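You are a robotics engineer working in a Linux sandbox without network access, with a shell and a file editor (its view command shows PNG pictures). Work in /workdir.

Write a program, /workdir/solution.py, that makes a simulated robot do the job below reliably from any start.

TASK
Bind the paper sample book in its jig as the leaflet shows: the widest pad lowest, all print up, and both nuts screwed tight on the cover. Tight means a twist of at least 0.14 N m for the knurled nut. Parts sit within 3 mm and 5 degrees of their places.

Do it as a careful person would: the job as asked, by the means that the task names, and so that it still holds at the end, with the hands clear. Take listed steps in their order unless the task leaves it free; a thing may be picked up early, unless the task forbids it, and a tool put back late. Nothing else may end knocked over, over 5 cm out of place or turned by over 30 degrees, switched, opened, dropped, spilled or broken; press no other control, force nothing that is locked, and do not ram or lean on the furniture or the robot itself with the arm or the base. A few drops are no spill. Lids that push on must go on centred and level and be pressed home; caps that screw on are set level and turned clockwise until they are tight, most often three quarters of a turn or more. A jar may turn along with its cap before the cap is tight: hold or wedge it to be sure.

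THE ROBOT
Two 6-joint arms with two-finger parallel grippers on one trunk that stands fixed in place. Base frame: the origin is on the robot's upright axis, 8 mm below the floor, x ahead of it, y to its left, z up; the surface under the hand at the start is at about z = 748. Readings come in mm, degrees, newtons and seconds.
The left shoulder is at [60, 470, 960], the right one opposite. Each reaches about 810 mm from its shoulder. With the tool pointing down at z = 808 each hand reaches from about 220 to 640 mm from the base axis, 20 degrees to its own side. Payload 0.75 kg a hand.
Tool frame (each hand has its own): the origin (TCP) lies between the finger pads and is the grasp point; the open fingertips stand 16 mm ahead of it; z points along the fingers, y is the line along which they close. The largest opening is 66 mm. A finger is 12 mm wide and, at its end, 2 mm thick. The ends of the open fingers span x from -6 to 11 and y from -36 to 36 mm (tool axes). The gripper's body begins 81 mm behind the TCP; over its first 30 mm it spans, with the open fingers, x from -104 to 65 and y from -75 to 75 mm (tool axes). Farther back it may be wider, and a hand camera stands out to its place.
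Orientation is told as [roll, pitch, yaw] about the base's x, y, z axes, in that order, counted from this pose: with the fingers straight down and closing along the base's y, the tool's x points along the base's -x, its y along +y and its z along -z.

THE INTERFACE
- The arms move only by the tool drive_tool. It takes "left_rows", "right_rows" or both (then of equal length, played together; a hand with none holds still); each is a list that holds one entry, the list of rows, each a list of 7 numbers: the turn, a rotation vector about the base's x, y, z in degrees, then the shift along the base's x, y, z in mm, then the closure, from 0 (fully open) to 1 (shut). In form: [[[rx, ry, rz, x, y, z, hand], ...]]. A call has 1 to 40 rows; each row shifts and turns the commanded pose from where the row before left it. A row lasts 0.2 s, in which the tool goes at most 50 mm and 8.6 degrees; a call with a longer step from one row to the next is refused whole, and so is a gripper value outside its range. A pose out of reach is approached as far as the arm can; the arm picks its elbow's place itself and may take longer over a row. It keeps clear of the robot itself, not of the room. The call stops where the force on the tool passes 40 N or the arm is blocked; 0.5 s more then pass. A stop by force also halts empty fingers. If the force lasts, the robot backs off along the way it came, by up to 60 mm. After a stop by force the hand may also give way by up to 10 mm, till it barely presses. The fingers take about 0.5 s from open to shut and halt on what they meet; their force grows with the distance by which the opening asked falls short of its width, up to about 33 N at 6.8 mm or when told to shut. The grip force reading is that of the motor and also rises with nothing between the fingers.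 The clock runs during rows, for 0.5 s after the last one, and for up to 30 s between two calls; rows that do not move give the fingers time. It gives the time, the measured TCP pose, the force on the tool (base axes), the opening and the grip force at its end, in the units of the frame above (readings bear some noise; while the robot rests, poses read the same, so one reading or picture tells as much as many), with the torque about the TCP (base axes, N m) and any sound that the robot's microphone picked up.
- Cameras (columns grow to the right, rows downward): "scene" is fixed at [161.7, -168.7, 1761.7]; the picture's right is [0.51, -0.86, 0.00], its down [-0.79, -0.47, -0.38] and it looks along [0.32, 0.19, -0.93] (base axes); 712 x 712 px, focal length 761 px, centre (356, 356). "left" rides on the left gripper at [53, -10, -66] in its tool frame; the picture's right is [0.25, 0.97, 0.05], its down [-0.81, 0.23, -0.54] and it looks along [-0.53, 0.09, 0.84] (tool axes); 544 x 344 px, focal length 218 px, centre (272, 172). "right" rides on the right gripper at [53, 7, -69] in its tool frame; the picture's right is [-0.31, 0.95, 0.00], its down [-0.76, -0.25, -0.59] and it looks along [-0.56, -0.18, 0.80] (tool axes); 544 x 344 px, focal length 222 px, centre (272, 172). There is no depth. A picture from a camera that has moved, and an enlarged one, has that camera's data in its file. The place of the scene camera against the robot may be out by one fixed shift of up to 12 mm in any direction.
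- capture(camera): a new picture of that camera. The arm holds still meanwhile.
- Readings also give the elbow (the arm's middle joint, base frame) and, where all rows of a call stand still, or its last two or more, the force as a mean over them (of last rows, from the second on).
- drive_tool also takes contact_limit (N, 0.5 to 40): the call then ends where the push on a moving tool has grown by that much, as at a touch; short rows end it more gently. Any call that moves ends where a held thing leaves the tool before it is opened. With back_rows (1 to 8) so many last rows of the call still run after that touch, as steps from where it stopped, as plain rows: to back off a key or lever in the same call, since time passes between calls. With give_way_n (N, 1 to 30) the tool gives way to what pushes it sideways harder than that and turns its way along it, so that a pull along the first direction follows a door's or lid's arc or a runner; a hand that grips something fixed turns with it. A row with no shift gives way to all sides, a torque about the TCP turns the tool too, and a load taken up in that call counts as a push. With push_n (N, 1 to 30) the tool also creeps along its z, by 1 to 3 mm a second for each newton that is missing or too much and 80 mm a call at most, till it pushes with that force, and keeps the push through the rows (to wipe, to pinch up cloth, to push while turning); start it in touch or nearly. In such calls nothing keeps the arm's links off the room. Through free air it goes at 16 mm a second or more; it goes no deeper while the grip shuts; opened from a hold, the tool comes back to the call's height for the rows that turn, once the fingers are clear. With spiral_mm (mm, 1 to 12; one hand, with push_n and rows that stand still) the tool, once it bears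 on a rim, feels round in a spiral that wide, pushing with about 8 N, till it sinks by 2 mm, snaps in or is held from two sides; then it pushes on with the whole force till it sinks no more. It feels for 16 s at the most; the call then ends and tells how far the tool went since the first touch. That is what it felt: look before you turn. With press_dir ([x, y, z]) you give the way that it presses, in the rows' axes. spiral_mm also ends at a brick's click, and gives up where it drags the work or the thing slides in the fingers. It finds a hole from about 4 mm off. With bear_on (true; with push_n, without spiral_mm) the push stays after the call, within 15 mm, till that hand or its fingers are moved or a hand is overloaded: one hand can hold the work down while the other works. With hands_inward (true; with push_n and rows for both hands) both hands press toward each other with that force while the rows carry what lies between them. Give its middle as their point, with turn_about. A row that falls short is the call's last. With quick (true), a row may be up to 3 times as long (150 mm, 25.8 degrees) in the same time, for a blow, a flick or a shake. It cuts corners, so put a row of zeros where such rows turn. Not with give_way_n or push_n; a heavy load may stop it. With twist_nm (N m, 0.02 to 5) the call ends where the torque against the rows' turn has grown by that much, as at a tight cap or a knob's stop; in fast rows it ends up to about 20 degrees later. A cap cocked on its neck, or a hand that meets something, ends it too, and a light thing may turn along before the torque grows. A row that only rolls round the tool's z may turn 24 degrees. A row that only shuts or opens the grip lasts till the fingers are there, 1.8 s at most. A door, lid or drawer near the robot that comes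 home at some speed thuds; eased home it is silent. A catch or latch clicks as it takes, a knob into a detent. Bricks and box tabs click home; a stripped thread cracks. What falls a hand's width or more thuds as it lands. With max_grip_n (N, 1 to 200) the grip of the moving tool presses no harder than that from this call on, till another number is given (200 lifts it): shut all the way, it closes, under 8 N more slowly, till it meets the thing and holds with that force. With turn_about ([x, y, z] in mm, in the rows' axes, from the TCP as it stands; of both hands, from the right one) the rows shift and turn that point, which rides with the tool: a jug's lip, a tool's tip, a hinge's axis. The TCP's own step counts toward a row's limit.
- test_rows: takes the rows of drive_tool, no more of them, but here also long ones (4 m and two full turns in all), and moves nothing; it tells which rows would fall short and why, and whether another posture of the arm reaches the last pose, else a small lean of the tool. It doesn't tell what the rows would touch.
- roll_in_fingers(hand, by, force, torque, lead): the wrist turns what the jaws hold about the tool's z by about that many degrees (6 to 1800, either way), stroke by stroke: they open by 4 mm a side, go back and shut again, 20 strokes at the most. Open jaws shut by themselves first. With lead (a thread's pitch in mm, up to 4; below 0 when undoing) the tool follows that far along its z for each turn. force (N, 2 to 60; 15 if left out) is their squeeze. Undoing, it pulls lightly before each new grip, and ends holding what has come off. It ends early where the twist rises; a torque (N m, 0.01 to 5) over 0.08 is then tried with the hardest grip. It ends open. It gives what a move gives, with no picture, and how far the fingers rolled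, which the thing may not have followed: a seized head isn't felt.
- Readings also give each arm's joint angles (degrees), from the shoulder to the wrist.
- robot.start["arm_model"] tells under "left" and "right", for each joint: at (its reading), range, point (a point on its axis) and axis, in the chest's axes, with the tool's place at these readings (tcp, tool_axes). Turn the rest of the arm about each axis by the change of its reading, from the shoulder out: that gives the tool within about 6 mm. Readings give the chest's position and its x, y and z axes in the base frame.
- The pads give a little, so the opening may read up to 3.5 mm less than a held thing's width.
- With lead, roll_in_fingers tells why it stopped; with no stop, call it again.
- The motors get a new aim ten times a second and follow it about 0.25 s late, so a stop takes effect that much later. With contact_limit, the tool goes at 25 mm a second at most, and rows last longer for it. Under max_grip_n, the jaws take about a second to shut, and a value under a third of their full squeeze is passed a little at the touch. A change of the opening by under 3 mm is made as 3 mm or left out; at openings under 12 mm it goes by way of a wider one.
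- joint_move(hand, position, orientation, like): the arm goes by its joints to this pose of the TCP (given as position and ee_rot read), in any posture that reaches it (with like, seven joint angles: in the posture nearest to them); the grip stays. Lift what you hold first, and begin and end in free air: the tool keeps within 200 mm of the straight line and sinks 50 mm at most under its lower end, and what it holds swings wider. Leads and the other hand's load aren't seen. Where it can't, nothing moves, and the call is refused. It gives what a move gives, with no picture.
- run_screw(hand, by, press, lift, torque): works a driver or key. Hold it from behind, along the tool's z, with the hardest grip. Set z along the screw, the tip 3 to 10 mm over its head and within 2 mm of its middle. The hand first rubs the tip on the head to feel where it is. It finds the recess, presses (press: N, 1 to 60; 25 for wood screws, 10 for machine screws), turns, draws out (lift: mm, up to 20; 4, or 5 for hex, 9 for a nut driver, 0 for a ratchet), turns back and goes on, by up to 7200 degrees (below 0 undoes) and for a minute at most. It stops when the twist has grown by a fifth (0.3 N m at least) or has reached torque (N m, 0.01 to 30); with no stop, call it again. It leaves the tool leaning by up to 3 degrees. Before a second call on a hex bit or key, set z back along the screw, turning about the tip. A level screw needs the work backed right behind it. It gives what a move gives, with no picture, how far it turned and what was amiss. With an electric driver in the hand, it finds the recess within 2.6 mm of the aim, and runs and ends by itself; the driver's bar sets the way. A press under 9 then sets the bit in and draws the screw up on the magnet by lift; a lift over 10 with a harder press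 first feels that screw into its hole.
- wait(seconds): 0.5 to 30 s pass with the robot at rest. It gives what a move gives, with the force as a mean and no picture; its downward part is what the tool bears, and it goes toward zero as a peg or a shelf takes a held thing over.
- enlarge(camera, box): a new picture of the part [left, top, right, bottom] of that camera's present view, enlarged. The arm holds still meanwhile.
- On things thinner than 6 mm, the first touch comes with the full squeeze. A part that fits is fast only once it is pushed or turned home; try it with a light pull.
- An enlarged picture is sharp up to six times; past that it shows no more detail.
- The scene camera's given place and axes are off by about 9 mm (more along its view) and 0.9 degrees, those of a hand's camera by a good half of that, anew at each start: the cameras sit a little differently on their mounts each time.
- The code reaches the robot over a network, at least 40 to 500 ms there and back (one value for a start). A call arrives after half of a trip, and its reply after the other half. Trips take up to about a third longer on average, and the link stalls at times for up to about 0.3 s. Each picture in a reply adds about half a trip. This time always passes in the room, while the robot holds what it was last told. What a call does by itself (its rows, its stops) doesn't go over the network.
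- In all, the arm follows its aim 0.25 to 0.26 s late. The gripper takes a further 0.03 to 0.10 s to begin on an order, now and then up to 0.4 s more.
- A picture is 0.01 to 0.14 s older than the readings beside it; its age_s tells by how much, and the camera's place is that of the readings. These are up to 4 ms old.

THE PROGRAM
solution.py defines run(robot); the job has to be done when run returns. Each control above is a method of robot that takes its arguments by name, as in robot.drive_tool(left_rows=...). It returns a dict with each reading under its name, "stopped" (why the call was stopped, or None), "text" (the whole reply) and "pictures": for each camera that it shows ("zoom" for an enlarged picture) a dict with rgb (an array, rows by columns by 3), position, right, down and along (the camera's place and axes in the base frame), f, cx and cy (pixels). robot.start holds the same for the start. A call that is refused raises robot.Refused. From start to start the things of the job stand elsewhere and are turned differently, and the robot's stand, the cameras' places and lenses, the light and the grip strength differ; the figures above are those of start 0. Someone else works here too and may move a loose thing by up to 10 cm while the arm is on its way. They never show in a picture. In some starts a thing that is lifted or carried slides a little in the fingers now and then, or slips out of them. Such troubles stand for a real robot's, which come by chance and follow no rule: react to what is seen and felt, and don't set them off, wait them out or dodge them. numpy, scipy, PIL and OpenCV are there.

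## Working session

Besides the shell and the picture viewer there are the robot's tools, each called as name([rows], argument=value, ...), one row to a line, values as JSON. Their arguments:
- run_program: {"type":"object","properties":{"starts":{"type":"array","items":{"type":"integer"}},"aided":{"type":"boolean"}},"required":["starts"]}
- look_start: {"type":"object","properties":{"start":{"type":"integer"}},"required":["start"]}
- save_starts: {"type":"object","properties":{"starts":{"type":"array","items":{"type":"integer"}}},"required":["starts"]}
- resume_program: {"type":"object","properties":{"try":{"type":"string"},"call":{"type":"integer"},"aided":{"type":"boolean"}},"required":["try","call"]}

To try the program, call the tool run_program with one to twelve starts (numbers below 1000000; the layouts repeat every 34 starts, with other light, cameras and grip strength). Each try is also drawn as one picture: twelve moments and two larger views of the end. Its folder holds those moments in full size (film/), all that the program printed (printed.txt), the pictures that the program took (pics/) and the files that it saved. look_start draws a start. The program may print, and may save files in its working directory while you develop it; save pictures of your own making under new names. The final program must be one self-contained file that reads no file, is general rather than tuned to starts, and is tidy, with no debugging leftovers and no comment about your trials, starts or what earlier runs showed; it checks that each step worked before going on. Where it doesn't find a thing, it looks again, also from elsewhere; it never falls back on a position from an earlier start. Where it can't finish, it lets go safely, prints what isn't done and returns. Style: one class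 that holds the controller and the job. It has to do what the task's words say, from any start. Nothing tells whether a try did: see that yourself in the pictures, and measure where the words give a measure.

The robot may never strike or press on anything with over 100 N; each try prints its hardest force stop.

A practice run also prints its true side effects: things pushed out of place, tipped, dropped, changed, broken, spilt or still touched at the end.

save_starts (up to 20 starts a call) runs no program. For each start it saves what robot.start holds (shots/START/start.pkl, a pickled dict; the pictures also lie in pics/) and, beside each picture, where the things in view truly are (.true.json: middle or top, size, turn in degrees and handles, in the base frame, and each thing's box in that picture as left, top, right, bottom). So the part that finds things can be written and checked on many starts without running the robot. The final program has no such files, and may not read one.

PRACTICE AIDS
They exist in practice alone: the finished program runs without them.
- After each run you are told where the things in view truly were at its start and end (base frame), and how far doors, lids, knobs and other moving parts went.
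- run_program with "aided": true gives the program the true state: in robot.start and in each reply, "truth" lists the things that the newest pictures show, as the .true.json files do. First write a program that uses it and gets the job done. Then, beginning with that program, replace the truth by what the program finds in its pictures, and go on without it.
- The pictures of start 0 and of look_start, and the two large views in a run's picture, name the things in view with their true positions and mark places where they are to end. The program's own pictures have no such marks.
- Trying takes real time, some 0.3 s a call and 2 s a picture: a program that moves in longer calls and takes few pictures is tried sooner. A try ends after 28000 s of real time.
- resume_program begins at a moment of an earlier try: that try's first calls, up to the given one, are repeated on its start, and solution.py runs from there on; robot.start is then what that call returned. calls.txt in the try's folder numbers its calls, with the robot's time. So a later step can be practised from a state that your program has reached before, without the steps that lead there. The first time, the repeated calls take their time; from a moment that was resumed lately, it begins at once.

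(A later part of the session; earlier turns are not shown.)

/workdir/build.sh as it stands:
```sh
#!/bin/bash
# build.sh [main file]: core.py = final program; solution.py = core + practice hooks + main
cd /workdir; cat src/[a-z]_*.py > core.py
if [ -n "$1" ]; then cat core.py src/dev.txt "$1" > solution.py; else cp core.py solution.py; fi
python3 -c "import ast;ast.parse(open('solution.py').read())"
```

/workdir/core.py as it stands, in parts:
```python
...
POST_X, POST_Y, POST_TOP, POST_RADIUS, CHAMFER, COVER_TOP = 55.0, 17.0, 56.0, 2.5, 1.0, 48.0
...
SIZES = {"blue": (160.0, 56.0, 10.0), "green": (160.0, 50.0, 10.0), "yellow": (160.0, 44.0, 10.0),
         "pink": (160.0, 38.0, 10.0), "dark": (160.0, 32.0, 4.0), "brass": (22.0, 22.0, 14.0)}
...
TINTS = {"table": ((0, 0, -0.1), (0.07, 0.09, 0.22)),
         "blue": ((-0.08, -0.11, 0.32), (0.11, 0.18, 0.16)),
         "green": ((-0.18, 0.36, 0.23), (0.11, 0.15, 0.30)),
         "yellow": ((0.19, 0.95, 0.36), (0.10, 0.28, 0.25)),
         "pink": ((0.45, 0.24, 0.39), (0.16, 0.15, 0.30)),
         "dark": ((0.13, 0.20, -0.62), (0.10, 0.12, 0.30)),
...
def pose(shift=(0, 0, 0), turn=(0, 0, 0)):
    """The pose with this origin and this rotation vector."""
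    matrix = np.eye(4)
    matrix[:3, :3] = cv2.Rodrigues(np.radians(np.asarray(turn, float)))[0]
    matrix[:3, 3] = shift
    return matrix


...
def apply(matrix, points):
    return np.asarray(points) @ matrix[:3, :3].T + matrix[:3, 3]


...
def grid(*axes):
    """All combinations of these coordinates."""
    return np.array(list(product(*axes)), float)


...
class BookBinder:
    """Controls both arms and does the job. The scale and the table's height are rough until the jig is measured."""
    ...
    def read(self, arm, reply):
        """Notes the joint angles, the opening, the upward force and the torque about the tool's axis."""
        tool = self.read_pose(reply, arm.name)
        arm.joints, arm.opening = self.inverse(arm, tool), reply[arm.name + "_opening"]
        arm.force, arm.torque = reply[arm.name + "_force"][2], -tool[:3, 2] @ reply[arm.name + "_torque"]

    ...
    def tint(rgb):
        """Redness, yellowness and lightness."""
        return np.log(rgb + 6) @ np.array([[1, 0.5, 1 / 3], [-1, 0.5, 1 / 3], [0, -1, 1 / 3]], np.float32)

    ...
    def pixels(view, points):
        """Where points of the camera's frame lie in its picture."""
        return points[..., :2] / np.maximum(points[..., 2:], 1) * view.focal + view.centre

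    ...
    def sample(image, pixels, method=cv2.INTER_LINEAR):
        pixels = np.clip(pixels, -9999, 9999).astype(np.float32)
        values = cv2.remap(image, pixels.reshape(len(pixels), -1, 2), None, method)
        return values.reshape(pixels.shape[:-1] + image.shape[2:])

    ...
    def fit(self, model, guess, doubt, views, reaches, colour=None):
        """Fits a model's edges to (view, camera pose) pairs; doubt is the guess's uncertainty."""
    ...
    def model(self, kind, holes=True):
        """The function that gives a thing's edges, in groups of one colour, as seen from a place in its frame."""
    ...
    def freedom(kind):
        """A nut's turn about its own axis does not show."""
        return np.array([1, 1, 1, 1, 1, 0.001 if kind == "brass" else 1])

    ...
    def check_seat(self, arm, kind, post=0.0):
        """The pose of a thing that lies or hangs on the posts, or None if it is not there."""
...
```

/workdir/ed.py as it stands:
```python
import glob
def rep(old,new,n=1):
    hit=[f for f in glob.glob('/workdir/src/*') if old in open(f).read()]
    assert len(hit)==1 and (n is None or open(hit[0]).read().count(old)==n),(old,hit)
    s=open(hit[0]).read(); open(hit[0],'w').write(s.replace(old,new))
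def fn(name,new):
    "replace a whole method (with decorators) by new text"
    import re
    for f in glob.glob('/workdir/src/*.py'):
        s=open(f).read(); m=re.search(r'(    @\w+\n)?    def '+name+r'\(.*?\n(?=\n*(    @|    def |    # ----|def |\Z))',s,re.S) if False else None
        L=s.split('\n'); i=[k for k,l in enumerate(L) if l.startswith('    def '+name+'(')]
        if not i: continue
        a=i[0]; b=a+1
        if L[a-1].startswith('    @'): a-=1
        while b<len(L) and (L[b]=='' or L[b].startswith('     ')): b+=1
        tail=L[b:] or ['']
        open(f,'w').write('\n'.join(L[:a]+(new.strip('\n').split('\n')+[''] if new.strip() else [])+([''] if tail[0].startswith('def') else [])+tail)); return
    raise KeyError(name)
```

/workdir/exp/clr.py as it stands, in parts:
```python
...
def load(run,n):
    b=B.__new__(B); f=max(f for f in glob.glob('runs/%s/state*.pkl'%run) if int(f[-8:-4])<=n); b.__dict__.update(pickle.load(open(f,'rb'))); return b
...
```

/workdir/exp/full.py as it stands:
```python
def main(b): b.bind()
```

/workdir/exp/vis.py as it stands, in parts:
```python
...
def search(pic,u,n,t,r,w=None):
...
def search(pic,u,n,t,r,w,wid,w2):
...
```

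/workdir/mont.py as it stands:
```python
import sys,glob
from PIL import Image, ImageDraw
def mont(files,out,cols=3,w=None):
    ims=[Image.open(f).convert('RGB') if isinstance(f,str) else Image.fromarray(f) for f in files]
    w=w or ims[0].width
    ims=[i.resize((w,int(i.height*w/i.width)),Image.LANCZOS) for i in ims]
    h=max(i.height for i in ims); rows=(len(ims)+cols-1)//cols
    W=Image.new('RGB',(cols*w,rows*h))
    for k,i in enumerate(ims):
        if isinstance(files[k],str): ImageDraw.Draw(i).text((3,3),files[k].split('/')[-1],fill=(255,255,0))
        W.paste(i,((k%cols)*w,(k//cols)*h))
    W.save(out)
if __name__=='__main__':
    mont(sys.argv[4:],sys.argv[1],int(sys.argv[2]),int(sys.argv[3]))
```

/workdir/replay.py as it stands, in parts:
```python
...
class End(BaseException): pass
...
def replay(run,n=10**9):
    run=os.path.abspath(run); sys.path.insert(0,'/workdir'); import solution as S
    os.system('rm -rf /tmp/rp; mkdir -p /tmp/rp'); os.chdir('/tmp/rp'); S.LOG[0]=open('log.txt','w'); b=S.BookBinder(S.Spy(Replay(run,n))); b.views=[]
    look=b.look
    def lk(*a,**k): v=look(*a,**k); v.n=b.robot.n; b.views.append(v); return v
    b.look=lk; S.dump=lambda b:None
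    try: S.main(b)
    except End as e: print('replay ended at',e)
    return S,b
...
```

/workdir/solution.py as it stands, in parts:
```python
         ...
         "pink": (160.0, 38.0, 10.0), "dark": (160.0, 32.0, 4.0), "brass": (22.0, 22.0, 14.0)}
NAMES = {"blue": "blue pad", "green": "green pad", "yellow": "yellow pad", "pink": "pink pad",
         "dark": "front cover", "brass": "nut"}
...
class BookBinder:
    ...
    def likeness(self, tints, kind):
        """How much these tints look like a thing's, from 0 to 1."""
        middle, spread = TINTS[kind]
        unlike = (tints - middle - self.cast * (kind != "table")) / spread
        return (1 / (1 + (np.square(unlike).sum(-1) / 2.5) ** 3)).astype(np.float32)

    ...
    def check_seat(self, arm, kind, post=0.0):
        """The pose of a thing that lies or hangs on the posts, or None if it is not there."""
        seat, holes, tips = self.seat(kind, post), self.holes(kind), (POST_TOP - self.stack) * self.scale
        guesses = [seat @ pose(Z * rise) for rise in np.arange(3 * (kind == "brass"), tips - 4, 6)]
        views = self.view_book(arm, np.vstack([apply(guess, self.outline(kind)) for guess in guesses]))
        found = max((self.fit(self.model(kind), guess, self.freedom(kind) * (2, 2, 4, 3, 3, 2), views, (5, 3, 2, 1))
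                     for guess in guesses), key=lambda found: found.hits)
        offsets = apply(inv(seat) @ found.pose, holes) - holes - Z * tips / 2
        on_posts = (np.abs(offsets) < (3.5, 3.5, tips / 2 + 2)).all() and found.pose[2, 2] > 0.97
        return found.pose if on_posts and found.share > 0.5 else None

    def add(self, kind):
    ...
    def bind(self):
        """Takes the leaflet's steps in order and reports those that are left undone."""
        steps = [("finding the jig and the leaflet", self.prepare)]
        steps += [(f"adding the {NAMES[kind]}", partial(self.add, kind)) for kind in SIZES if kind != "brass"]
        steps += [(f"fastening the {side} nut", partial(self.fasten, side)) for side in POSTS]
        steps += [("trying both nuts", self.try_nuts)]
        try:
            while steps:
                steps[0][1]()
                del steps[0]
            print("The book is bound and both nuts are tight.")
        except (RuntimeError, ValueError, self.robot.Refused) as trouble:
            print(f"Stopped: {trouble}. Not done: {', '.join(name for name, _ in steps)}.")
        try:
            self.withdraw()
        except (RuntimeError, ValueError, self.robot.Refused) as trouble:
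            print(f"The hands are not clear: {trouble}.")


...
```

View /workdir/runs/059_start341/film.png

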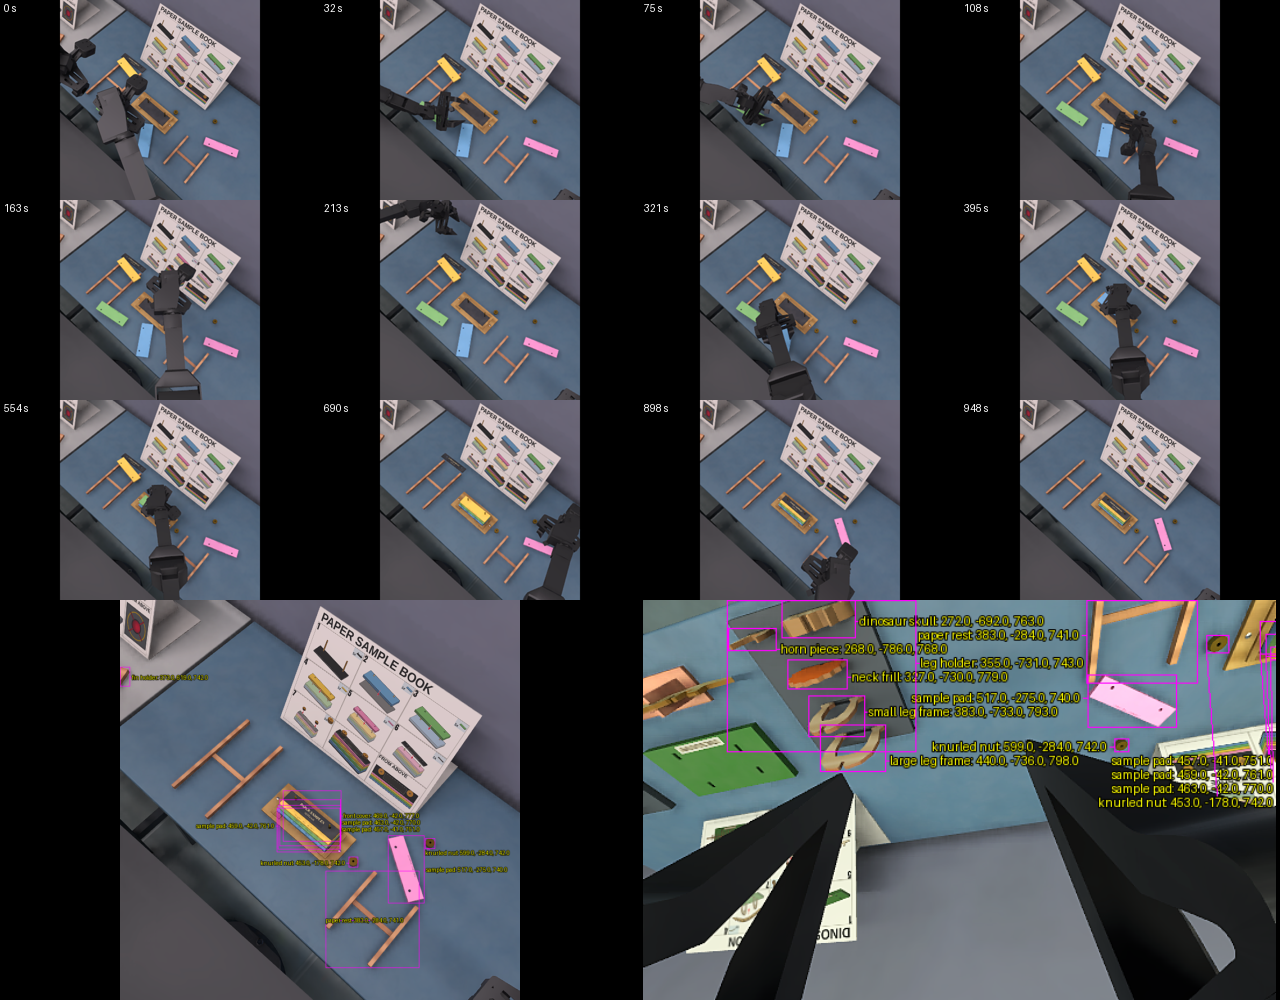

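```bash
cd /workdir && ./build.sh exp/full.py && cat > exp/cs_collect.py <<'EOF'
import sys,pickle,copy,numpy as np
sys.path.insert(0,'/workdir')
import replay as R, solution as S
out=[]
orig=S.BookBinder.view_book
def vb(self,arm,points):
    v=orig(self,arm,points); self._v=v; return v
S.BookBinder.view_book=vb
oc=S.BookBinder.check_seat
def cs(self,arm,kind,post=0.0):
    r=oc(self,arm,kind,post)
    views=[(dict(rgb=v.rgb.astype(np.uint8),free=v.free,focal=v.focal,centre=v.centre),c) for v,c in self._v]
    out.append(dict(kind=kind,post=post,stack=self.stack,jig=self.jig.copy(),scale=self.scale,cast=self.cast.copy(),tt=arm.table_tint.copy(),views=views,res=r,arm=arm.name))
    if sum(o['kind']=='brass' for o in out)>=1: raise R.End('enough')
    return r
S.BookBinder.check_seat=cs
run=sys.argv[1]
R.replay(run)
pickle.dump(out,open('/tmp/cs_%s.pkl'%run.split('/')[-1],'wb'))
print(run,[(o['kind'][:2],o['res'] is not None) for o in out])
EOF
sed -i "s#os.system('rm -rf /tmp/rp; mkdir -p /tmp/rp'); os.chdir('/tmp/rp')#D=os.environ.get('RP','/tmp/rp'); os.system('rm -rf %s; mkdir -p %s'%(D,D)); os.chdir(D)#" replay.py
time (ls -d runs/058_* | xargs -P2 -I{} sh -c 'RP=/tmp/rp_$$ OMP_NUM_THREADS=1 python3 exp/cs_collect.py {} 2>&1 | tail -1 | cut -c1-200'); ./build.sh; ls runs/059_start341/pics | grep zoom.png | sed -n '75,130p' | tr '\n' ' '
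```

```text
runs/058_start234 [('bl', True), ('gr', True), ('ye', True), ('pi', True), ('da', True), ('br', True)]
runs/058_start235 [('bl', True), ('gr', True), ('ye', True), ('pi', True), ('da', True), ('br', True)]
runs/058_start236 [('bl', True), ('gr', True), ('ye', True), ('pi', True), ('da', True), ('br', True)]
runs/058_start237 [('bl', True), ('gr', True), ('ye', True), ('pi', True), ('da', True), ('br', True)]
runs/058_start238 [('bl', True), ('gr', True), ('ye', True), ('pi', True), ('da', True), ('br', True)]
runs/058_start239 [('bl', True), ('gr', True), ('ye', True), ('pi', True), ('da', True), ('br', True)]
runs/058_start334 [('bl', True), ('gr', True), ('ye', True), ('pi', True), ('da', True), ('br', True)]
runs/058_start303 [('bl', False), ('bl', True), ('gr', True), ('ye', True), ('pi', True), ('da', True), ('br', True)]
366_zoom.png 371_zoom.png 379_zoom.png 384_zoom.png 385_zoom.png 387_zoom.png 388_zoom.png 393_zoom.png 395_zoom.png 398_zoom.png 400_zoom.png 409_zoom.png 413_zoom.png 414_zoom.png 420_zoom.png 421_zoom.png 423_zoom.png 424_zoom.png 428_zoom.png 431_zoom.png 434_zoom.png 436_zoom.png 446_zoom.png 449_zoom.png 450_zoom.png 452_zoom.png 465_zoom.png 468_zoom.png 473_zoom.png 474_zoom.png 476_zoom.png 477_zoom.png 480_zoom.png 482_zoom.png 520_zoom.png 522_zoom.png 
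real	4m6.362s
user	7m32.544s
sys	0m11.447s
```

```bash
cd /workdir && P=runs/059_start341/pics; python3 mont.py pics/a.png 4 380 $P/385_zoom.png $P/388_zoom.png $P/413_zoom.png $P/414_zoom.png $P/421_zoom.png $P/424_zoom.png $P/474_zoom.png $P/477_zoom.png
cat > exp/cs_eval.py <<'EOF'
import sys,pickle,glob,numpy as np
sys.path.insert(0,'/workdir')
import core as S
from core import *
np.set_printoptions(precision=2,suppress=True,linewidth=200)
K=list(SIZES)
def mk(o):
    b=S.BookBinder.__new__(S.BookBinder); b.jig,b.scale,b.cast,b.stack=o['jig'],o['scale'],o['cast'],o['stack']
    arm=Record(table_tint=o['tt'])
    V=[(Record(arm=arm,**dict(v,rgb=v['rgb'].astype(np.float32))),c) for v,c in o['views']]
    b.view_book=lambda a,p:V
    return b,arm,V
def raw(b,V,kind,post=0.0):
    seat, holes, tips = b.seat(kind, post), b.holes(kind), (POST_TOP - b.stack) * b.scale
    guesses = [seat @ pose(Z * rise) for rise in np.arange(3 * (kind == "brass"), tips - 4, 6)]
    f = max((b.fit(b.model(kind), g, b.freedom(kind) * (2, 2, 4, 3, 3, 2), V, (5, 3, 2, 1)) for g in guesses), key=lambda f: f.hits)
    off = apply(inv(seat) @ f.pose, holes) - holes
    face=apply(f.pose,grid(np.linspace(-.35,.35,12),np.linspace(-.35,.35,8),(1,))*SIZES[kind]*b.scale)
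    t=np.array([np.median(b.tint(b.sample(v.rgb,b.pixels(v,apply(inv(c),face)))),0)-v.arm.table_tint-b.cast for v,c in V])
    return f,off,t
if __name__=='__main__':
  for fn in sorted(glob.glob('/tmp/cs_*.pkl')):
    for o in pickle.load(open(fn,'rb')):
        b,arm,V=mk(o); k=o['kind']
        f,off,t=raw(b,V,k,o['post'])
        s='%s %-6s %.2f z%4.1f t%s'%(fn[-7:-4],k,f.share,off[:,2].mean(),(t-TINTS[k][0]).ravel())
        if k!='brass' and o['res'] is not None:
            b.stack+=SIZES[k][2]; k2=K[K.index(k)+1]
            for p in ((-55,55) if k2=='brass' else (0,)):
                f,off,t=raw(b,V,k2,p); s+=' | next %.2f z%5.1f %s'%(f.share,off[:,2].min(),'FALSE+' if b.check_seat(arm,k2,p) is not None else '')
        print(s)
EOF
python3 exp/cs_eval.py | sort -k2,2 -s
```

```text
234 blue   0.92 z 1.9 t[-0.12 -0.16 -0.33 -0.12 -0.16 -0.2 ] | next 0.70 z -7.8 
235 blue   0.91 z 1.6 t[ 0.   -0.05 -0.21  0.02 -0.04 -0.11] | next 0.69 z -8.6 
236 blue   0.93 z 0.8 t[0.01 0.11 0.01 0.02 0.17 0.05] | next 0.62 z -6.4 
237 blue   0.93 z 0.9 t[ 0.02  0.05  0.13  0.01  0.04 -0.01] | next 0.72 z -8.7 
238 blue   0.93 z 0.8 t[-0.11 -0.01 -0.06 -0.11 -0.02 -0.07] | next 0.68 z -7.0 
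239 blue   0.93 z-0.3 t[-0.03  0.15 -0.24 -0.02  0.16 -0.14] | next 0.72 z -7.9 
303 blue   0.81 z-9.2 t[ 0.25  0.35 -0.61  0.25  0.35 -0.46]
303 blue   0.92 z 0.6 t[ 0.05  0.06 -0.19  0.05  0.07 -0.11] | next 0.69 z -9.3 
334 blue   0.93 z 0.8 t[-0.09  0.03 -0.12 -0.09  0.02 -0.12] | next 0.71 z -9.1 
234 brass  0.98 z 3.6 t[-0.07 -0.17 -0.43 -0.07 -0.16  0.13]
235 brass  0.99 z 3.9 t[0.11 0.13 0.42 0.13 0.08 0.08]
236 brass  1.00 z 4.6 t[-0.03 -0.11  0.17 -0.03 -0.17 -0.19]
237 brass  0.98 z 3.6 t[ 0.04  0.2  -0.11  0.05  0.19  0.22]
238 brass  0.99 z 5.2 t[ 0.06  0.39 -0.2   0.03  0.16  0.15]
239 brass  1.00 z 4.9 t[ 0.16  0.26 -0.08  0.15  0.2  -0.67]
303 brass  0.95 z 4.1 t[ 0.04  0.16  0.55 -0.1  -0.71  0.95]
334 brass  0.93 z 4.6 t[-0.04  0.28 -0.57 -0.06  0.16 -0.61]
234 dark   0.87 z-0.1 t[-0.04 -0.12 -0.3  -0.04 -0.1  -0.22] | next 0.15 z  2.6  | next 0.33 z -5.2 
235 dark   0.87 z 0.1 t[ 0.1  -0.05  0.18  0.09 -0.04  0.33] | next 0.26 z  2.1  | next 0.17 z  2.6 
236 dark   0.88 z 0.1 t[-0.07  0.04  0.18 -0.07  0.04  0.37] | next 0.32 z -0.5  | next 0.24 z  2.4 
237 dark   0.89 z 0.2 t[ 0.04 -0.   -0.11  0.05  0.01  0.25] | next 0.13 z  6.4  | next 0.13 z 10.3 
238 dark   0.93 z 0.2 t[-0.02  0.03 -0.19 -0.02  0.03 -0.02] | next 0.23 z  2.9  | next 0.21 z  3.0 
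239 dark   0.87 z 0.1 t[ 0.06  0.12 -0.16  0.05  0.09 -0.53] | next 0.12 z -1.1  | next 0.18 z  3.5 
303 dark   0.89 z 0.0 t[-0.03 -0.05 -0.04 -0.02 -0.04  0.25] | next 0.16 z  3.2  | next 0.19 z  2.8 
334 dark   0.88 z-0.0 t[-0.07 -0.04 -0.29 -0.06 -0.02 -0.02] | next 0.20 z -3.3  | next 0.22 z  8.9 
234 green  0.92 z 0.8 t[-0.09 -0.03 -0.34 -0.08 -0.04 -0.19] | next 0.72 z -9.3 
235 green  0.90 z 0.8 t[0.12 0.03 0.07 0.11 0.04 0.05] | next 0.53 z -9.0 
236 green  0.87 z 0.6 t[-0.06  0.04  0.02  0.01  0.02  0.08] | next 0.63 z -6.4 
237 green  0.91 z 0.3 t[0.07 0.03 0.13 0.08 0.03 0.27] | next 0.45 z -7.8 
238 green  0.93 z 0.4 t[-0.13  0.11 -0.12 -0.04  0.07 -0.06] | next 0.54 z -5.3 
239 green  0.93 z 0.4 t[ 0.07  0.23 -0.32  0.06  0.23 -0.44] | next 0.38 z  2.3 
303 green  0.93 z 0.2 t[ 0.02 -0.02 -0.13  0.03 -0.03  0.13] | next 0.64 z -9.5 
334 green  0.91 z 0.2 t[-0.08  0.01 -0.16 -0.07  0.01 -0.13] | next 0.57 z -5.6 
234 pink   0.93 z 0.5 t[ 0.05 -0.09 -0.41  0.04 -0.09 -0.22] | next 0.71 z -3.6 
235 pink   0.91 z 0.1 t[ 0.12 -0.09 -0.08  0.1  -0.09  0.07] | next 0.69 z -3.7 
236 pink   0.93 z-0.1 t[ 0.01  0.02 -0.02 -0.13 -0.03  0.06] | next 0.71 z -3.9 
237 pink   0.89 z 0.1 t[0.07 0.08 0.16 0.08 0.08 0.08] | next 0.72 z -3.7 
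238 pink   0.92 z 0.6 t[ 0.09  0.02 -0.13 -0.01 -0.02 -0.03] | next 0.57 z  0.2 
239 pink   0.92 z-0.4 t[ 0.09  0.07 -0.31 -0.01  0.04 -0.11] | next 0.70 z -3.9 
303 pink   0.92 z-0.1 t[ 0.04  0.04 -0.1   0.03  0.04  0.12] | next 0.53 z -1.0 
334 pink   0.90 z 0.2 t[ 0.    0.11 -0.16 -0.    0.11 -0.08] | next 0.65 z -3.8 
234 yellow 0.94 z 1.1 t[ 0.01  0.06 -0.39  0.01  0.06 -0.28] | next 0.72 z -8.7 
235 yellow 0.94 z 0.3 t[ 0.16 -0.09 -0.1   0.14 -0.1   0.  ] | next 0.59 z -6.7 
236 yellow 0.95 z 0.3 t[ 0.02  0.03 -0.12  0.01 -0.19 -0.03] | next 0.57 z -4.9 
237 yellow 0.94 z 0.1 t[0.09 0.03 0.09 0.08 0.01 0.22] | next 0.45 z -2.6 
238 yellow 0.93 z 0.5 t[-0.07  0.23 -0.26 -0.07  0.12 -0.23] | next 0.50 z -8.8 
239 yellow 0.92 z 0.7 t[ 0.15  0.08 -0.32  0.15  0.09 -0.43] | next 0.68 z -8.9 
303 yellow 0.94 z 0.1 t[ 0.08 -0.08 -0.06  0.08 -0.09 -0.03] | next 0.53 z -1.5 FALSE+
334 yellow 0.92 z 0.1 t[-0.04  0.11 -0.23 -0.03  0.13 -0.39] | next 0.46 z -1.5 
```

View /workdir/pics/a.png

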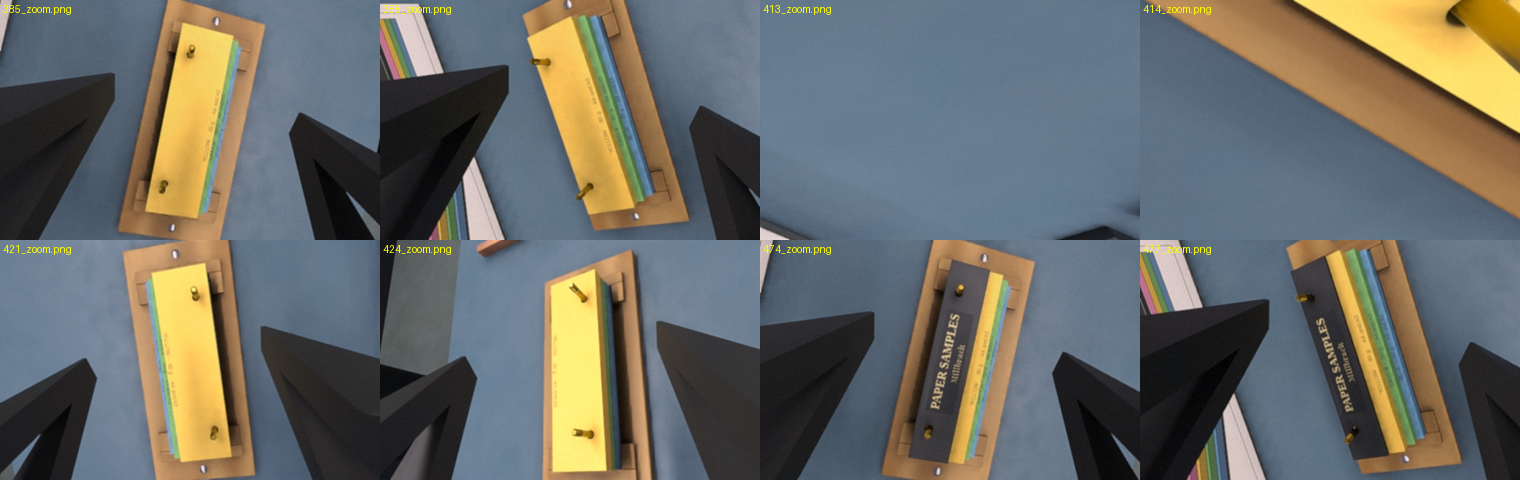

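```bash
cd /workdir && grep -n "SEAT\|def fit\|fit=" src/dev.txt | cut -c1-260; grep -h -B3 " SEAT" runs/058_start303/log.txt | head -12 | cut -c1-220
```

```text
26:_fit=BookBinder.fit; NF=[0]
38:def fit(b,model,guess,doubt,views,reaches,colour=None):
50:BookBinder.fit=fit
100:SEAT=[None]
104:trace('thread',before=lambda b,arm,seat:SEAT.__setitem__(0,seat),after=lambda b,r,arm,seat:P(b,'ENGAGED',r))
105:trace('sight_posts',after=lambda b,r,arm,seat:(SEAT.__setitem__(0,r),P(b,'POSTS',to_vector(inv(seat)@r))))
106:trace('touch_cover',before=lambda b,arm,seat:SEAT.__setitem__(0,None),after=lambda b,r,arm,seat:r is None or P(b,'TOUCH %.1f'%(r-seat)[2,3]))
114:trace('let_go',before=lambda b,arm:SEAT.__setitem__(0,None))
116:    if SEAT[0] is not None and arm.held:
117:        H=apply(inv(SEAT[0])@b.tool(arm)@arm.held.pose,b.holes(arm.held.kind))-b.holes(arm.held.kind)-Z*(POST_TOP-b.stack)*b.scale
133:trace('check_seat',after=lambda b,r,arm,kind,post=0.:P(b,'SEAT',kind,None if r is None else to_vector(inv(b.seat(kind,post))@r)))
139:trace('set_aside',before=lambda b,arm,*a:(SEAT.__setitem__(0,None),P(b,'ASIDE',arm.held.kind)))
[181 327s]   fit 206 check_seat share 0.38 hits 109 moved [ 1.53  0.2  -2.53  0.92 -0.82  0.41]
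[181 327s]   fit 207 check_seat share 0.40 hits 113 moved [ 0.52  0.62 -6.2   7.37 -0.46  0.29]
[181 327s]   fit 208 check_seat share 0.22 hits 63 moved [ 2.3  -2.04  2.24 -9.87  4.09  0.41]
[181 327s] SEAT blue None
--
[314 517s]   fit 296 check_seat share 0.35 hits 99 moved [-1.98 -0.39 -3.27 -6.94 -0.27 -0.22]
[314 517s]   fit 297 check_seat share 0.24 hits 69 moved [-1.72  2.17 -4.41  9.64 -1.04 -0.03]
[314 517s]   fit 298 check_seat share 0.22 hits 63 moved [-0.25  1.87 -6.38  5.97  0.22 -0.11]
[314 517s] SEAT blue [-0.34  0.37  0.3   1.09  0.14 -0.11]
--
[383 610s]   fit 329 check_seat share 0.42 hits 118 moved [ 0.06 -2.06  5.5  -5.05  0.3  -0.17]
[383 610s]   fit 330 check_seat share 0.36 hits 102 moved [-1.12 -1.07  1.59 -1.15  1.31 -0.65]
```

```bash
cd /workdir && cat > exp/shares.py <<'EOF'
import glob,re,collections,numpy as np
D=collections.defaultdict(list)
for f in sorted(glob.glob('runs/0[3-5]*_*/log.txt')):
    if int(f[5:8])<37: continue
    cur=[]
    for l in open(f):
        m=re.search(r'fit \d+ check_seat share (\S+) hits (\d+)',l)
        if m: cur.append((int(m[2]),float(m[1])))
        m=re.search(r'^\[(\d+).* SEAT (\w+) (.*)',l)
        if m and cur:
            D[('nut' if m[2]=='brass' else 'cover' if m[2]=='dark' else 'pad',m[3]!='None')].append((max(cur)[1],f[5:-8],m[1],m[2],m[3][:40])); cur=[]
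for k,v in sorted(D.items()):
    v.sort(); s=[x[0] for x in v]; print(k,len(v),np.percentile(s,[0,1,5,50,100]).round(2))
    for x in v[:7] if k[1] else v[-3:]: print('    ',x)
EOF
python3 exp/shares.py
```

```text
('cover', False) 11 [0.53 0.53 0.55 0.64 0.71]
     (0.68, '053_start10', '661', 'dark', 'None')
     (0.69, '054_start15', '737', 'dark', 'None')
     (0.71, '053_start2', '670', 'dark', 'None')
('cover', True) 89 [0.68 0.79 0.82 0.9  0.95]
     (0.68, '037_start1', '394', 'dark', '[-0.82  1.38 -3.5  -0.97 -0.03  0.16]')
     (0.8, '049_start227', '412', 'dark', '[ 0.12  0.88 -0.12 -0.91 -0.05  0.44]')
     (0.81, '049_start222', '378', 'dark', '[ 0.44  0.75 -0.04 -0.75 -0.05 -0.57]')
     (0.82, '037_start4', '388', 'dark', '[ 0.57 -0.34 -0.08  0.02 -0.17  0.34]')
     (0.82, '044_start103', '442', 'dark', '[-0.53 -0.52  0.13 -0.15 -0.03 -0.06]')
     (0.82, '047_start206', '458', 'dark', '[ 0.07  0.31  0.24 -0.71  0.08  0.  ]')
     (0.83, '037_start14', '486', 'dark', '[ 0.97  0.62  0.76 -0.1   0.1   0.07]')
('nut', False) 11 [0.12 0.12 0.13 0.19 1.  ]
     (0.85, '037_start30', '1174', 'brass', 'None')
     (0.98, '037_start2', '602', 'brass', 'None')
     (1.0, '037_start1', '597', 'brass', 'None')
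('nut', True) 619 [0.53 0.79 0.92 0.97 1.  ]
     (0.53, '047_start201', '1038', 'brass', '[-1.57  1.26  4.44  4.71  6.48 -0.01]')
     (0.7, '044_start25', '978', 'brass', '[ 0.24  0.16  5.02 -3.2  -1.4   0.01]')
     (0.72, '058_start239', '603', 'brass', '[-0.6  -0.76  4.04 -1.01  0.22 -0.01]')
     (0.73, '037_start30', '990', 'brass', '[-0.42  1.05  0.01 -0.72  0.32 -0.02]')
     (0.75, '047_start209', '793', 'brass', '[-0.51  0.01  0.53 -0.15 -0.16  0.02]')
     (0.77, '047_start209', '863', 'brass', '[-1.28  0.39  0.36  0.23  3.21  0.04]')
     (0.78, '037_start9', '1477', 'brass', '[ 0.07 -0.26  1.79 -0.29 -0.47 -0.01]')
('pad', False) 63 [0.16 0.22 0.31 0.5  0.94]
     (0.81, '058_start303', '181', 'blue', 'None')
     (0.94, '054_start12', '1024', 'yellow', 'None')
     (0.94, '054_start12', '1160', 'yellow', 'None')
('pad', True) 366 [0.53 0.76 0.86 0.92 0.97]
     (0.53, '053_start4', '291', 'green', '[-0.7   1.86 14.82  1.96 -0.34  0.08]')
     (0.53, '054_start29', '413', 'yellow', '[-1.29 -2.21 14.45 -7.04 -2.17 -0.03]')
     (0.57, '054_start12', '1003', 'yellow', '[-0.2   1.37  2.32  1.73  2.12  0.27]')
     (0.71, '044_start25', '437', 'pink', '[ 0.27 -0.98  0.04 -0.6  -0.16 -0.11]')
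     (0.78, '040_start25', '345', 'pink', '[-1.35  0.93 -0.15  0.66 -0.5  -0.08]')
     (0.8, '044_start25', '200', 'blue', '[-0.49 -0.75  0.83 -1.49 -0.36  0.04]')
     (0.81, '040_start24', '149', 'blue', '[ 0.07 -0.35  0.16 -0.03 -0.25  0.04]')
```

```bash
cd /workdir && cat > /tmp/e.py <<'EOF'
import sys; sys.path.insert(0,'/workdir')
from ed import *
rep('''NAMES = {"blue"''','''PARTS = ("blue", "green", "yellow", "pink", "dark")  # From the lowest up; the back board is as dark as the cover.
NAMES = {"blue"''')
rep('''for kind in SIZES if kind != "brass"]''','''for kind in PARTS]''')
rep('''        return found.pose if on_posts and found.share > 0.5 else None
''','''        sure = found.share > 0.5 if kind == "brass" else found.share > 0.65 and self.shows_part(kind, found.pose, views)
        return found.pose if on_posts and sure else None

    def shows_part(self, kind, place, views):
        """Whether the views show a part's colour at its place; the layer beneath has nearly the same edges."""
        face = apply(place, grid(*[np.linspace(-0.35, 0.35, 9)] * 2, (1,)) * SIZES[kind] * self.scale)
        colours = [self.sample(view.rgb, self.pixels(view, apply(inv(camera), face))) for view, camera in views]
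        tint = np.median(self.tint(np.vstack(colours)), 0) - views[0][0].arm.table_tint
        return self.likeness(tint, kind) > self.likeness(tint, PARTS[PARTS.index(kind) - 1])
''')
EOF
python3 /tmp/e.py && ./build.sh && awk 'length>120' solution.py; cat > exp/cs_eval2.py <<'EOF'
from cs_eval import *
for fn in sorted(glob.glob('/tmp/cs_*.pkl')):
    s=''
    for o in pickle.load(open(fn,'rb')):
        b,arm,V=mk(o); k=o['kind']
        s+=' %s:%d'%(k[:2],b.check_seat(arm,k,o['post']) is not None)
        if k in PARTS[:-1] and o['res'] is not None:
            b.stack+=SIZES[k][2]; k2=K[K.index(k)+1]
            s+='/%d%d'%(b.check_seat(arm,k2) is not None,b.shows_part(k2,b.seat(k2),V))
        elif o['res'] is None: s+='(%d)'%b.shows_part(k,b.seat(k),V)
    print(fn[-7:-4],s)
EOF
cd exp && python3 cs_eval2.py; cd ..; cat exp/m83.py
```

```text
234  bl:1/00 gr:1/00 ye:1/00 pi:1/00 da:1 br:1
235  bl:1/00 gr:1/00 ye:1/00 pi:1/00 da:1 br:1
236  bl:1/00 gr:1/00 ye:1/00 pi:1/00 da:1 br:1
237  bl:1/00 gr:1/00 ye:1/00 pi:1/00 da:1 br:1
238  bl:1/00 gr:1/00 ye:1/00 pi:1/00 da:1 br:1
239  bl:1/00 gr:1/00 ye:1/00 pi:1/00 da:1 br:1
303  bl:0(0) bl:1/00 gr:1/00 ye:1/00 pi:1/00 da:1 br:1
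334  bl:1/00 gr:1/00 ye:1/00 pi:1/00 da:1 br:1
def main(b):
    rng=np.random.default_rng(int(abs(b.robot.start['left_position'][0])*100)); done=set(); thread=b.thread
    def th(arm,seat):
        kind=arm.held.kind
        if kind in done: return thread(arm,seat)
        done.add(kind); shift=np.r_[rng.uniform(-110,110),rng.uniform(-45,45),POST_TOP-b.stack+rng.uniform(24,50)]
        b.travel(arm,seat@pose(shift,Z*rng.uniform(-20,20))@inv(arm.held.pose),CARRY_HEIGHT); b.spread(arm,66); b.spread(arm,0)
        r=b.robot.capture(camera=arm.name); Image.fromarray(np.asarray(r['pictures'][arm.name]['rgb'],np.uint8)).save('drop%04d_%s.png'%(b.robot.n,kind))
        P(b,'DROP',kind,shift.round(),[(apply(inv(b.jig),t['centre']).round(),t['yaw']+90,t['tilt']) for t in r['truth'] if t['name'] in('sample pad','front cover') and abs(t['size'][1]-SIZES[kind][1]*b.scale)<2])
        return False
    b.thread=th
    b.prepare()
    for kind in list(SIZES)[:5]: b.add(kind)
    print('all on')
```

```bash
cd /workdir
cat > exp/slips.py <<'EOF'
import glob,pickle,numpy as np,re
for d in sorted(glob.glob('runs/0[3-6]*_*')):
    try: L=open(d+'/log.txt').read()
    except OSError: continue
    if 'held thing left' not in L: continue
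    try: R=pickle.load(open(d+'/rec.pkl','rb'))
    except Exception: continue
    bb=[t['centre'] for r in R[:200] for t in r[2].get('truth',[]) or [] if t['name']=='back board']
    if not bb: continue
    for i,(n,k,r) in enumerate(R):
        if r.get('stopped') and 'held thing left' in r['stopped']:
            h='left' if 'left hand' in r['stopped'] else 'right'
            o=[x[2][h+'_opening'] for x in R[:i] if h+'_opening' in x[2]][-1]
            print(d[5:],i,'w%.0f'%o,(np.array(r[h+'_position'])-bb[0]).round())
EOF
python3 exp/slips.py | sort -k3,3
```

```text
033_start33 470 w19 [-177.  -61.   30.]
037_start1 526 w19 [ 8.  5. 65.]
040_start22 507 w19 [-8.  4. 46.]
040_start22 549 w19 [16. 30. 36.]
044_start20 538 w19 [-82.  27.  29.]
044_start22 848 w19 [  2. -49.  65.]
037_start30 493 w20 [ 63. -60.  29.]
037_start30 929 w20 [ -15. -153.   28.]
047_start201 567 w20 [-25.  21.  43.]
047_start209 957 w20 [-183. -251.   24.]
058_start236 464 w20 [  78. -160.   26.]
037_start1 382 w28 [ 91. 155.  45.]
041_start20 425 w29 [100. 138.  38.]
041_start20 450 w29 [ 6. 31. 75.]
044_start33 427 w29 [-7. 18. 73.]
037_start30 423 w30 [   6. -305.   32.]
058_start234 549 w30 [-110.    1.   22.]
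058_start234 573 w30 [  23. -261.   32.]
054_start15 882 w31 [  44. -356.   36.]
049_start227 290 w34 [  80. -210.   26.]
033_start14 387 w35 [-158.  -56.   32.]
044_start30 486 w35 [-155.  -52.   22.]
049_start217 375 w35 [  43. -176.   49.]
033_start17 344 w36 [  14. -121.   62.]
033_start10 245 w40 [153. 251.  52.]
041_start20 258 w40 [130. 337.  49.]
041_start22 303 w40 [ 96. 226.  34.]
044_start20 271 w40 [169. 295.  26.]
053_start10 432 w40 [ 37. 129.  35.]
054_start23 390 w40 [ -5. 134.  68.]
040_start15 254 w42 [-85. 136.  32.]
041_start30 362 w42 [  4. 305.  26.]
044_start30 351 w42 [-42. 254.  31.]
053_start6 555 w42 [116.  67.  26.]
047_start201 275 w43 [ 61. 174.  55.]
049_start220 289 w43 [ 39. 217.  37.]
053_start6 525 w43 [76. 90. 26.]
030_start4 185 w45 [-158.  304.   23.]
033_start4 234 w45 [-157.  301.   18.]
047_start208 165 w45 [-154.  303.   32.]
033_start13 189 w47 [-116.  276.   30.]
041_start30 227 w47 [-125.  211.   34.]
041_start30 277 w47 [-148.  117.   32.]
044_start30 241 w47 [-113.  246.   34.]
049_start217 163 w47 [-123.  272.   29.]
053_start19 372 w49 [-62. 134.  30.]
044_start22 135 w51 [  12. -184.   61.]
033_start14 100 w52 [ -58. -269.   40.]
033_start17 101 w54 [  27. -386.   24.]
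047_start209 145 w54 [-50. -45.  46.]
049_start221 146 w54 [  23. -388.   19.]
053_start6 143 w54 [-157. -261.   32.]
058_start303 169 w54 [ 100. -227.   34.]
033_start11 102 w55 [ -31. -251.   31.]
```

```bash
cd /workdir && cat > /tmp/t.py <<'EOF'
import pickle,numpy as np
for d,i in (('037_start1',526),('040_start22',507),('040_start22',549),('044_start22',848),('047_start201',567),('044_start20',538),('037_start30',493)):
    R=pickle.load(open('runs/%s/rec.pkl'%d,'rb'))
    bb=[t['centre'] for r in R[:200] for t in r[2].get('truth',[]) or [] if t['name']=='back board'][0]
    seen=[]
    for j in range(i,min(i+32,len(R))):
        for t in R[j][2].get('truth',[]) or []:
            if t['name']=='knurled nut':
                e=(tuple((np.array(t['centre'])-bb).round().tolist()),t.get('tilt'))
                if e not in seen: seen.append(e)
    print(d,i,seen[:4])
EOF
python3 /tmp/t.py; ls exp | tr '\n' ' ' | tail -c 700
```

```text
037_start1 526 [((33.0, 58.0, 35.0), 2), ((141.0, -242.0, -27.0), 0), ((28.0, 69.0, 35.0), 2), ((141.0, -241.0, -26.0), 3)]
040_start22 507 [((-127.0, 92.0, -27.0), 0), ((124.0, 39.0, -24.0), 90), ((-128.0, 92.0, -27.0), 0)]
040_start22 549 [((18.0, 26.0, -20.0), 0), ((124.0, 39.0, -24.0), 90)]
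044_start22 848 [((20.0, 50.0, 25.0), 0), ((-199.0, 75.0, -24.0), 104), ((-72.0, 144.0, -763.0), 90), ((144.0, 167.0, -763.0), 90)]
047_start201 567 []
044_start20 538 [((-122.0, 17.0, -27.0), 0), ((-70.0, 23.0, -27.0), 0), ((-70.0, 22.0, -26.0), 0), ((-70.0, 23.0, 15.0), 0)]
037_start30 493 [((67.0, -45.0, -28.0), 0), ((-2.0, -158.0, -28.0), 0), ((68.0, -45.0, -27.0), 1), ((68.0, -45.0, 9.0), 1)]
r.py col.py cs_collect.py cs_eval.py cs_eval2.py dip.py draw.py fg.py fing.py fing2.py flips.py fric.py full.py geo.py ho.py hov.py jit.py jit2.py jit3.py jit4.py lagc.py lags.pkl lags.py lagz.py lay.py lay2.py lay3.py lay4.py lay5.py leaf.py leak2.py leak3.py leak4.py leak5.py leak6.py leak7.py lean.py lf12.py lf13.py lf14.py m1.py m2.py m3.py m4.py m5.py m6.py m7.py m70.py m8.py m80.py m81.py m82.py m83.py m90.py m91.py ms1.py ms2.py ms3.py n334.py nut2.py nut3.py nutst.py nutst2.py nutst3.py nutst4.py nutv.py plans.py plans2.py plans3.py plans4.py post2.py post3.py prn.py prn2.py prn3.py remap.py rpc.py rt.py shares.py showb.py slips.py strk.py thr.py tints.py tq.py vis.py wall.py yaw.py 
```

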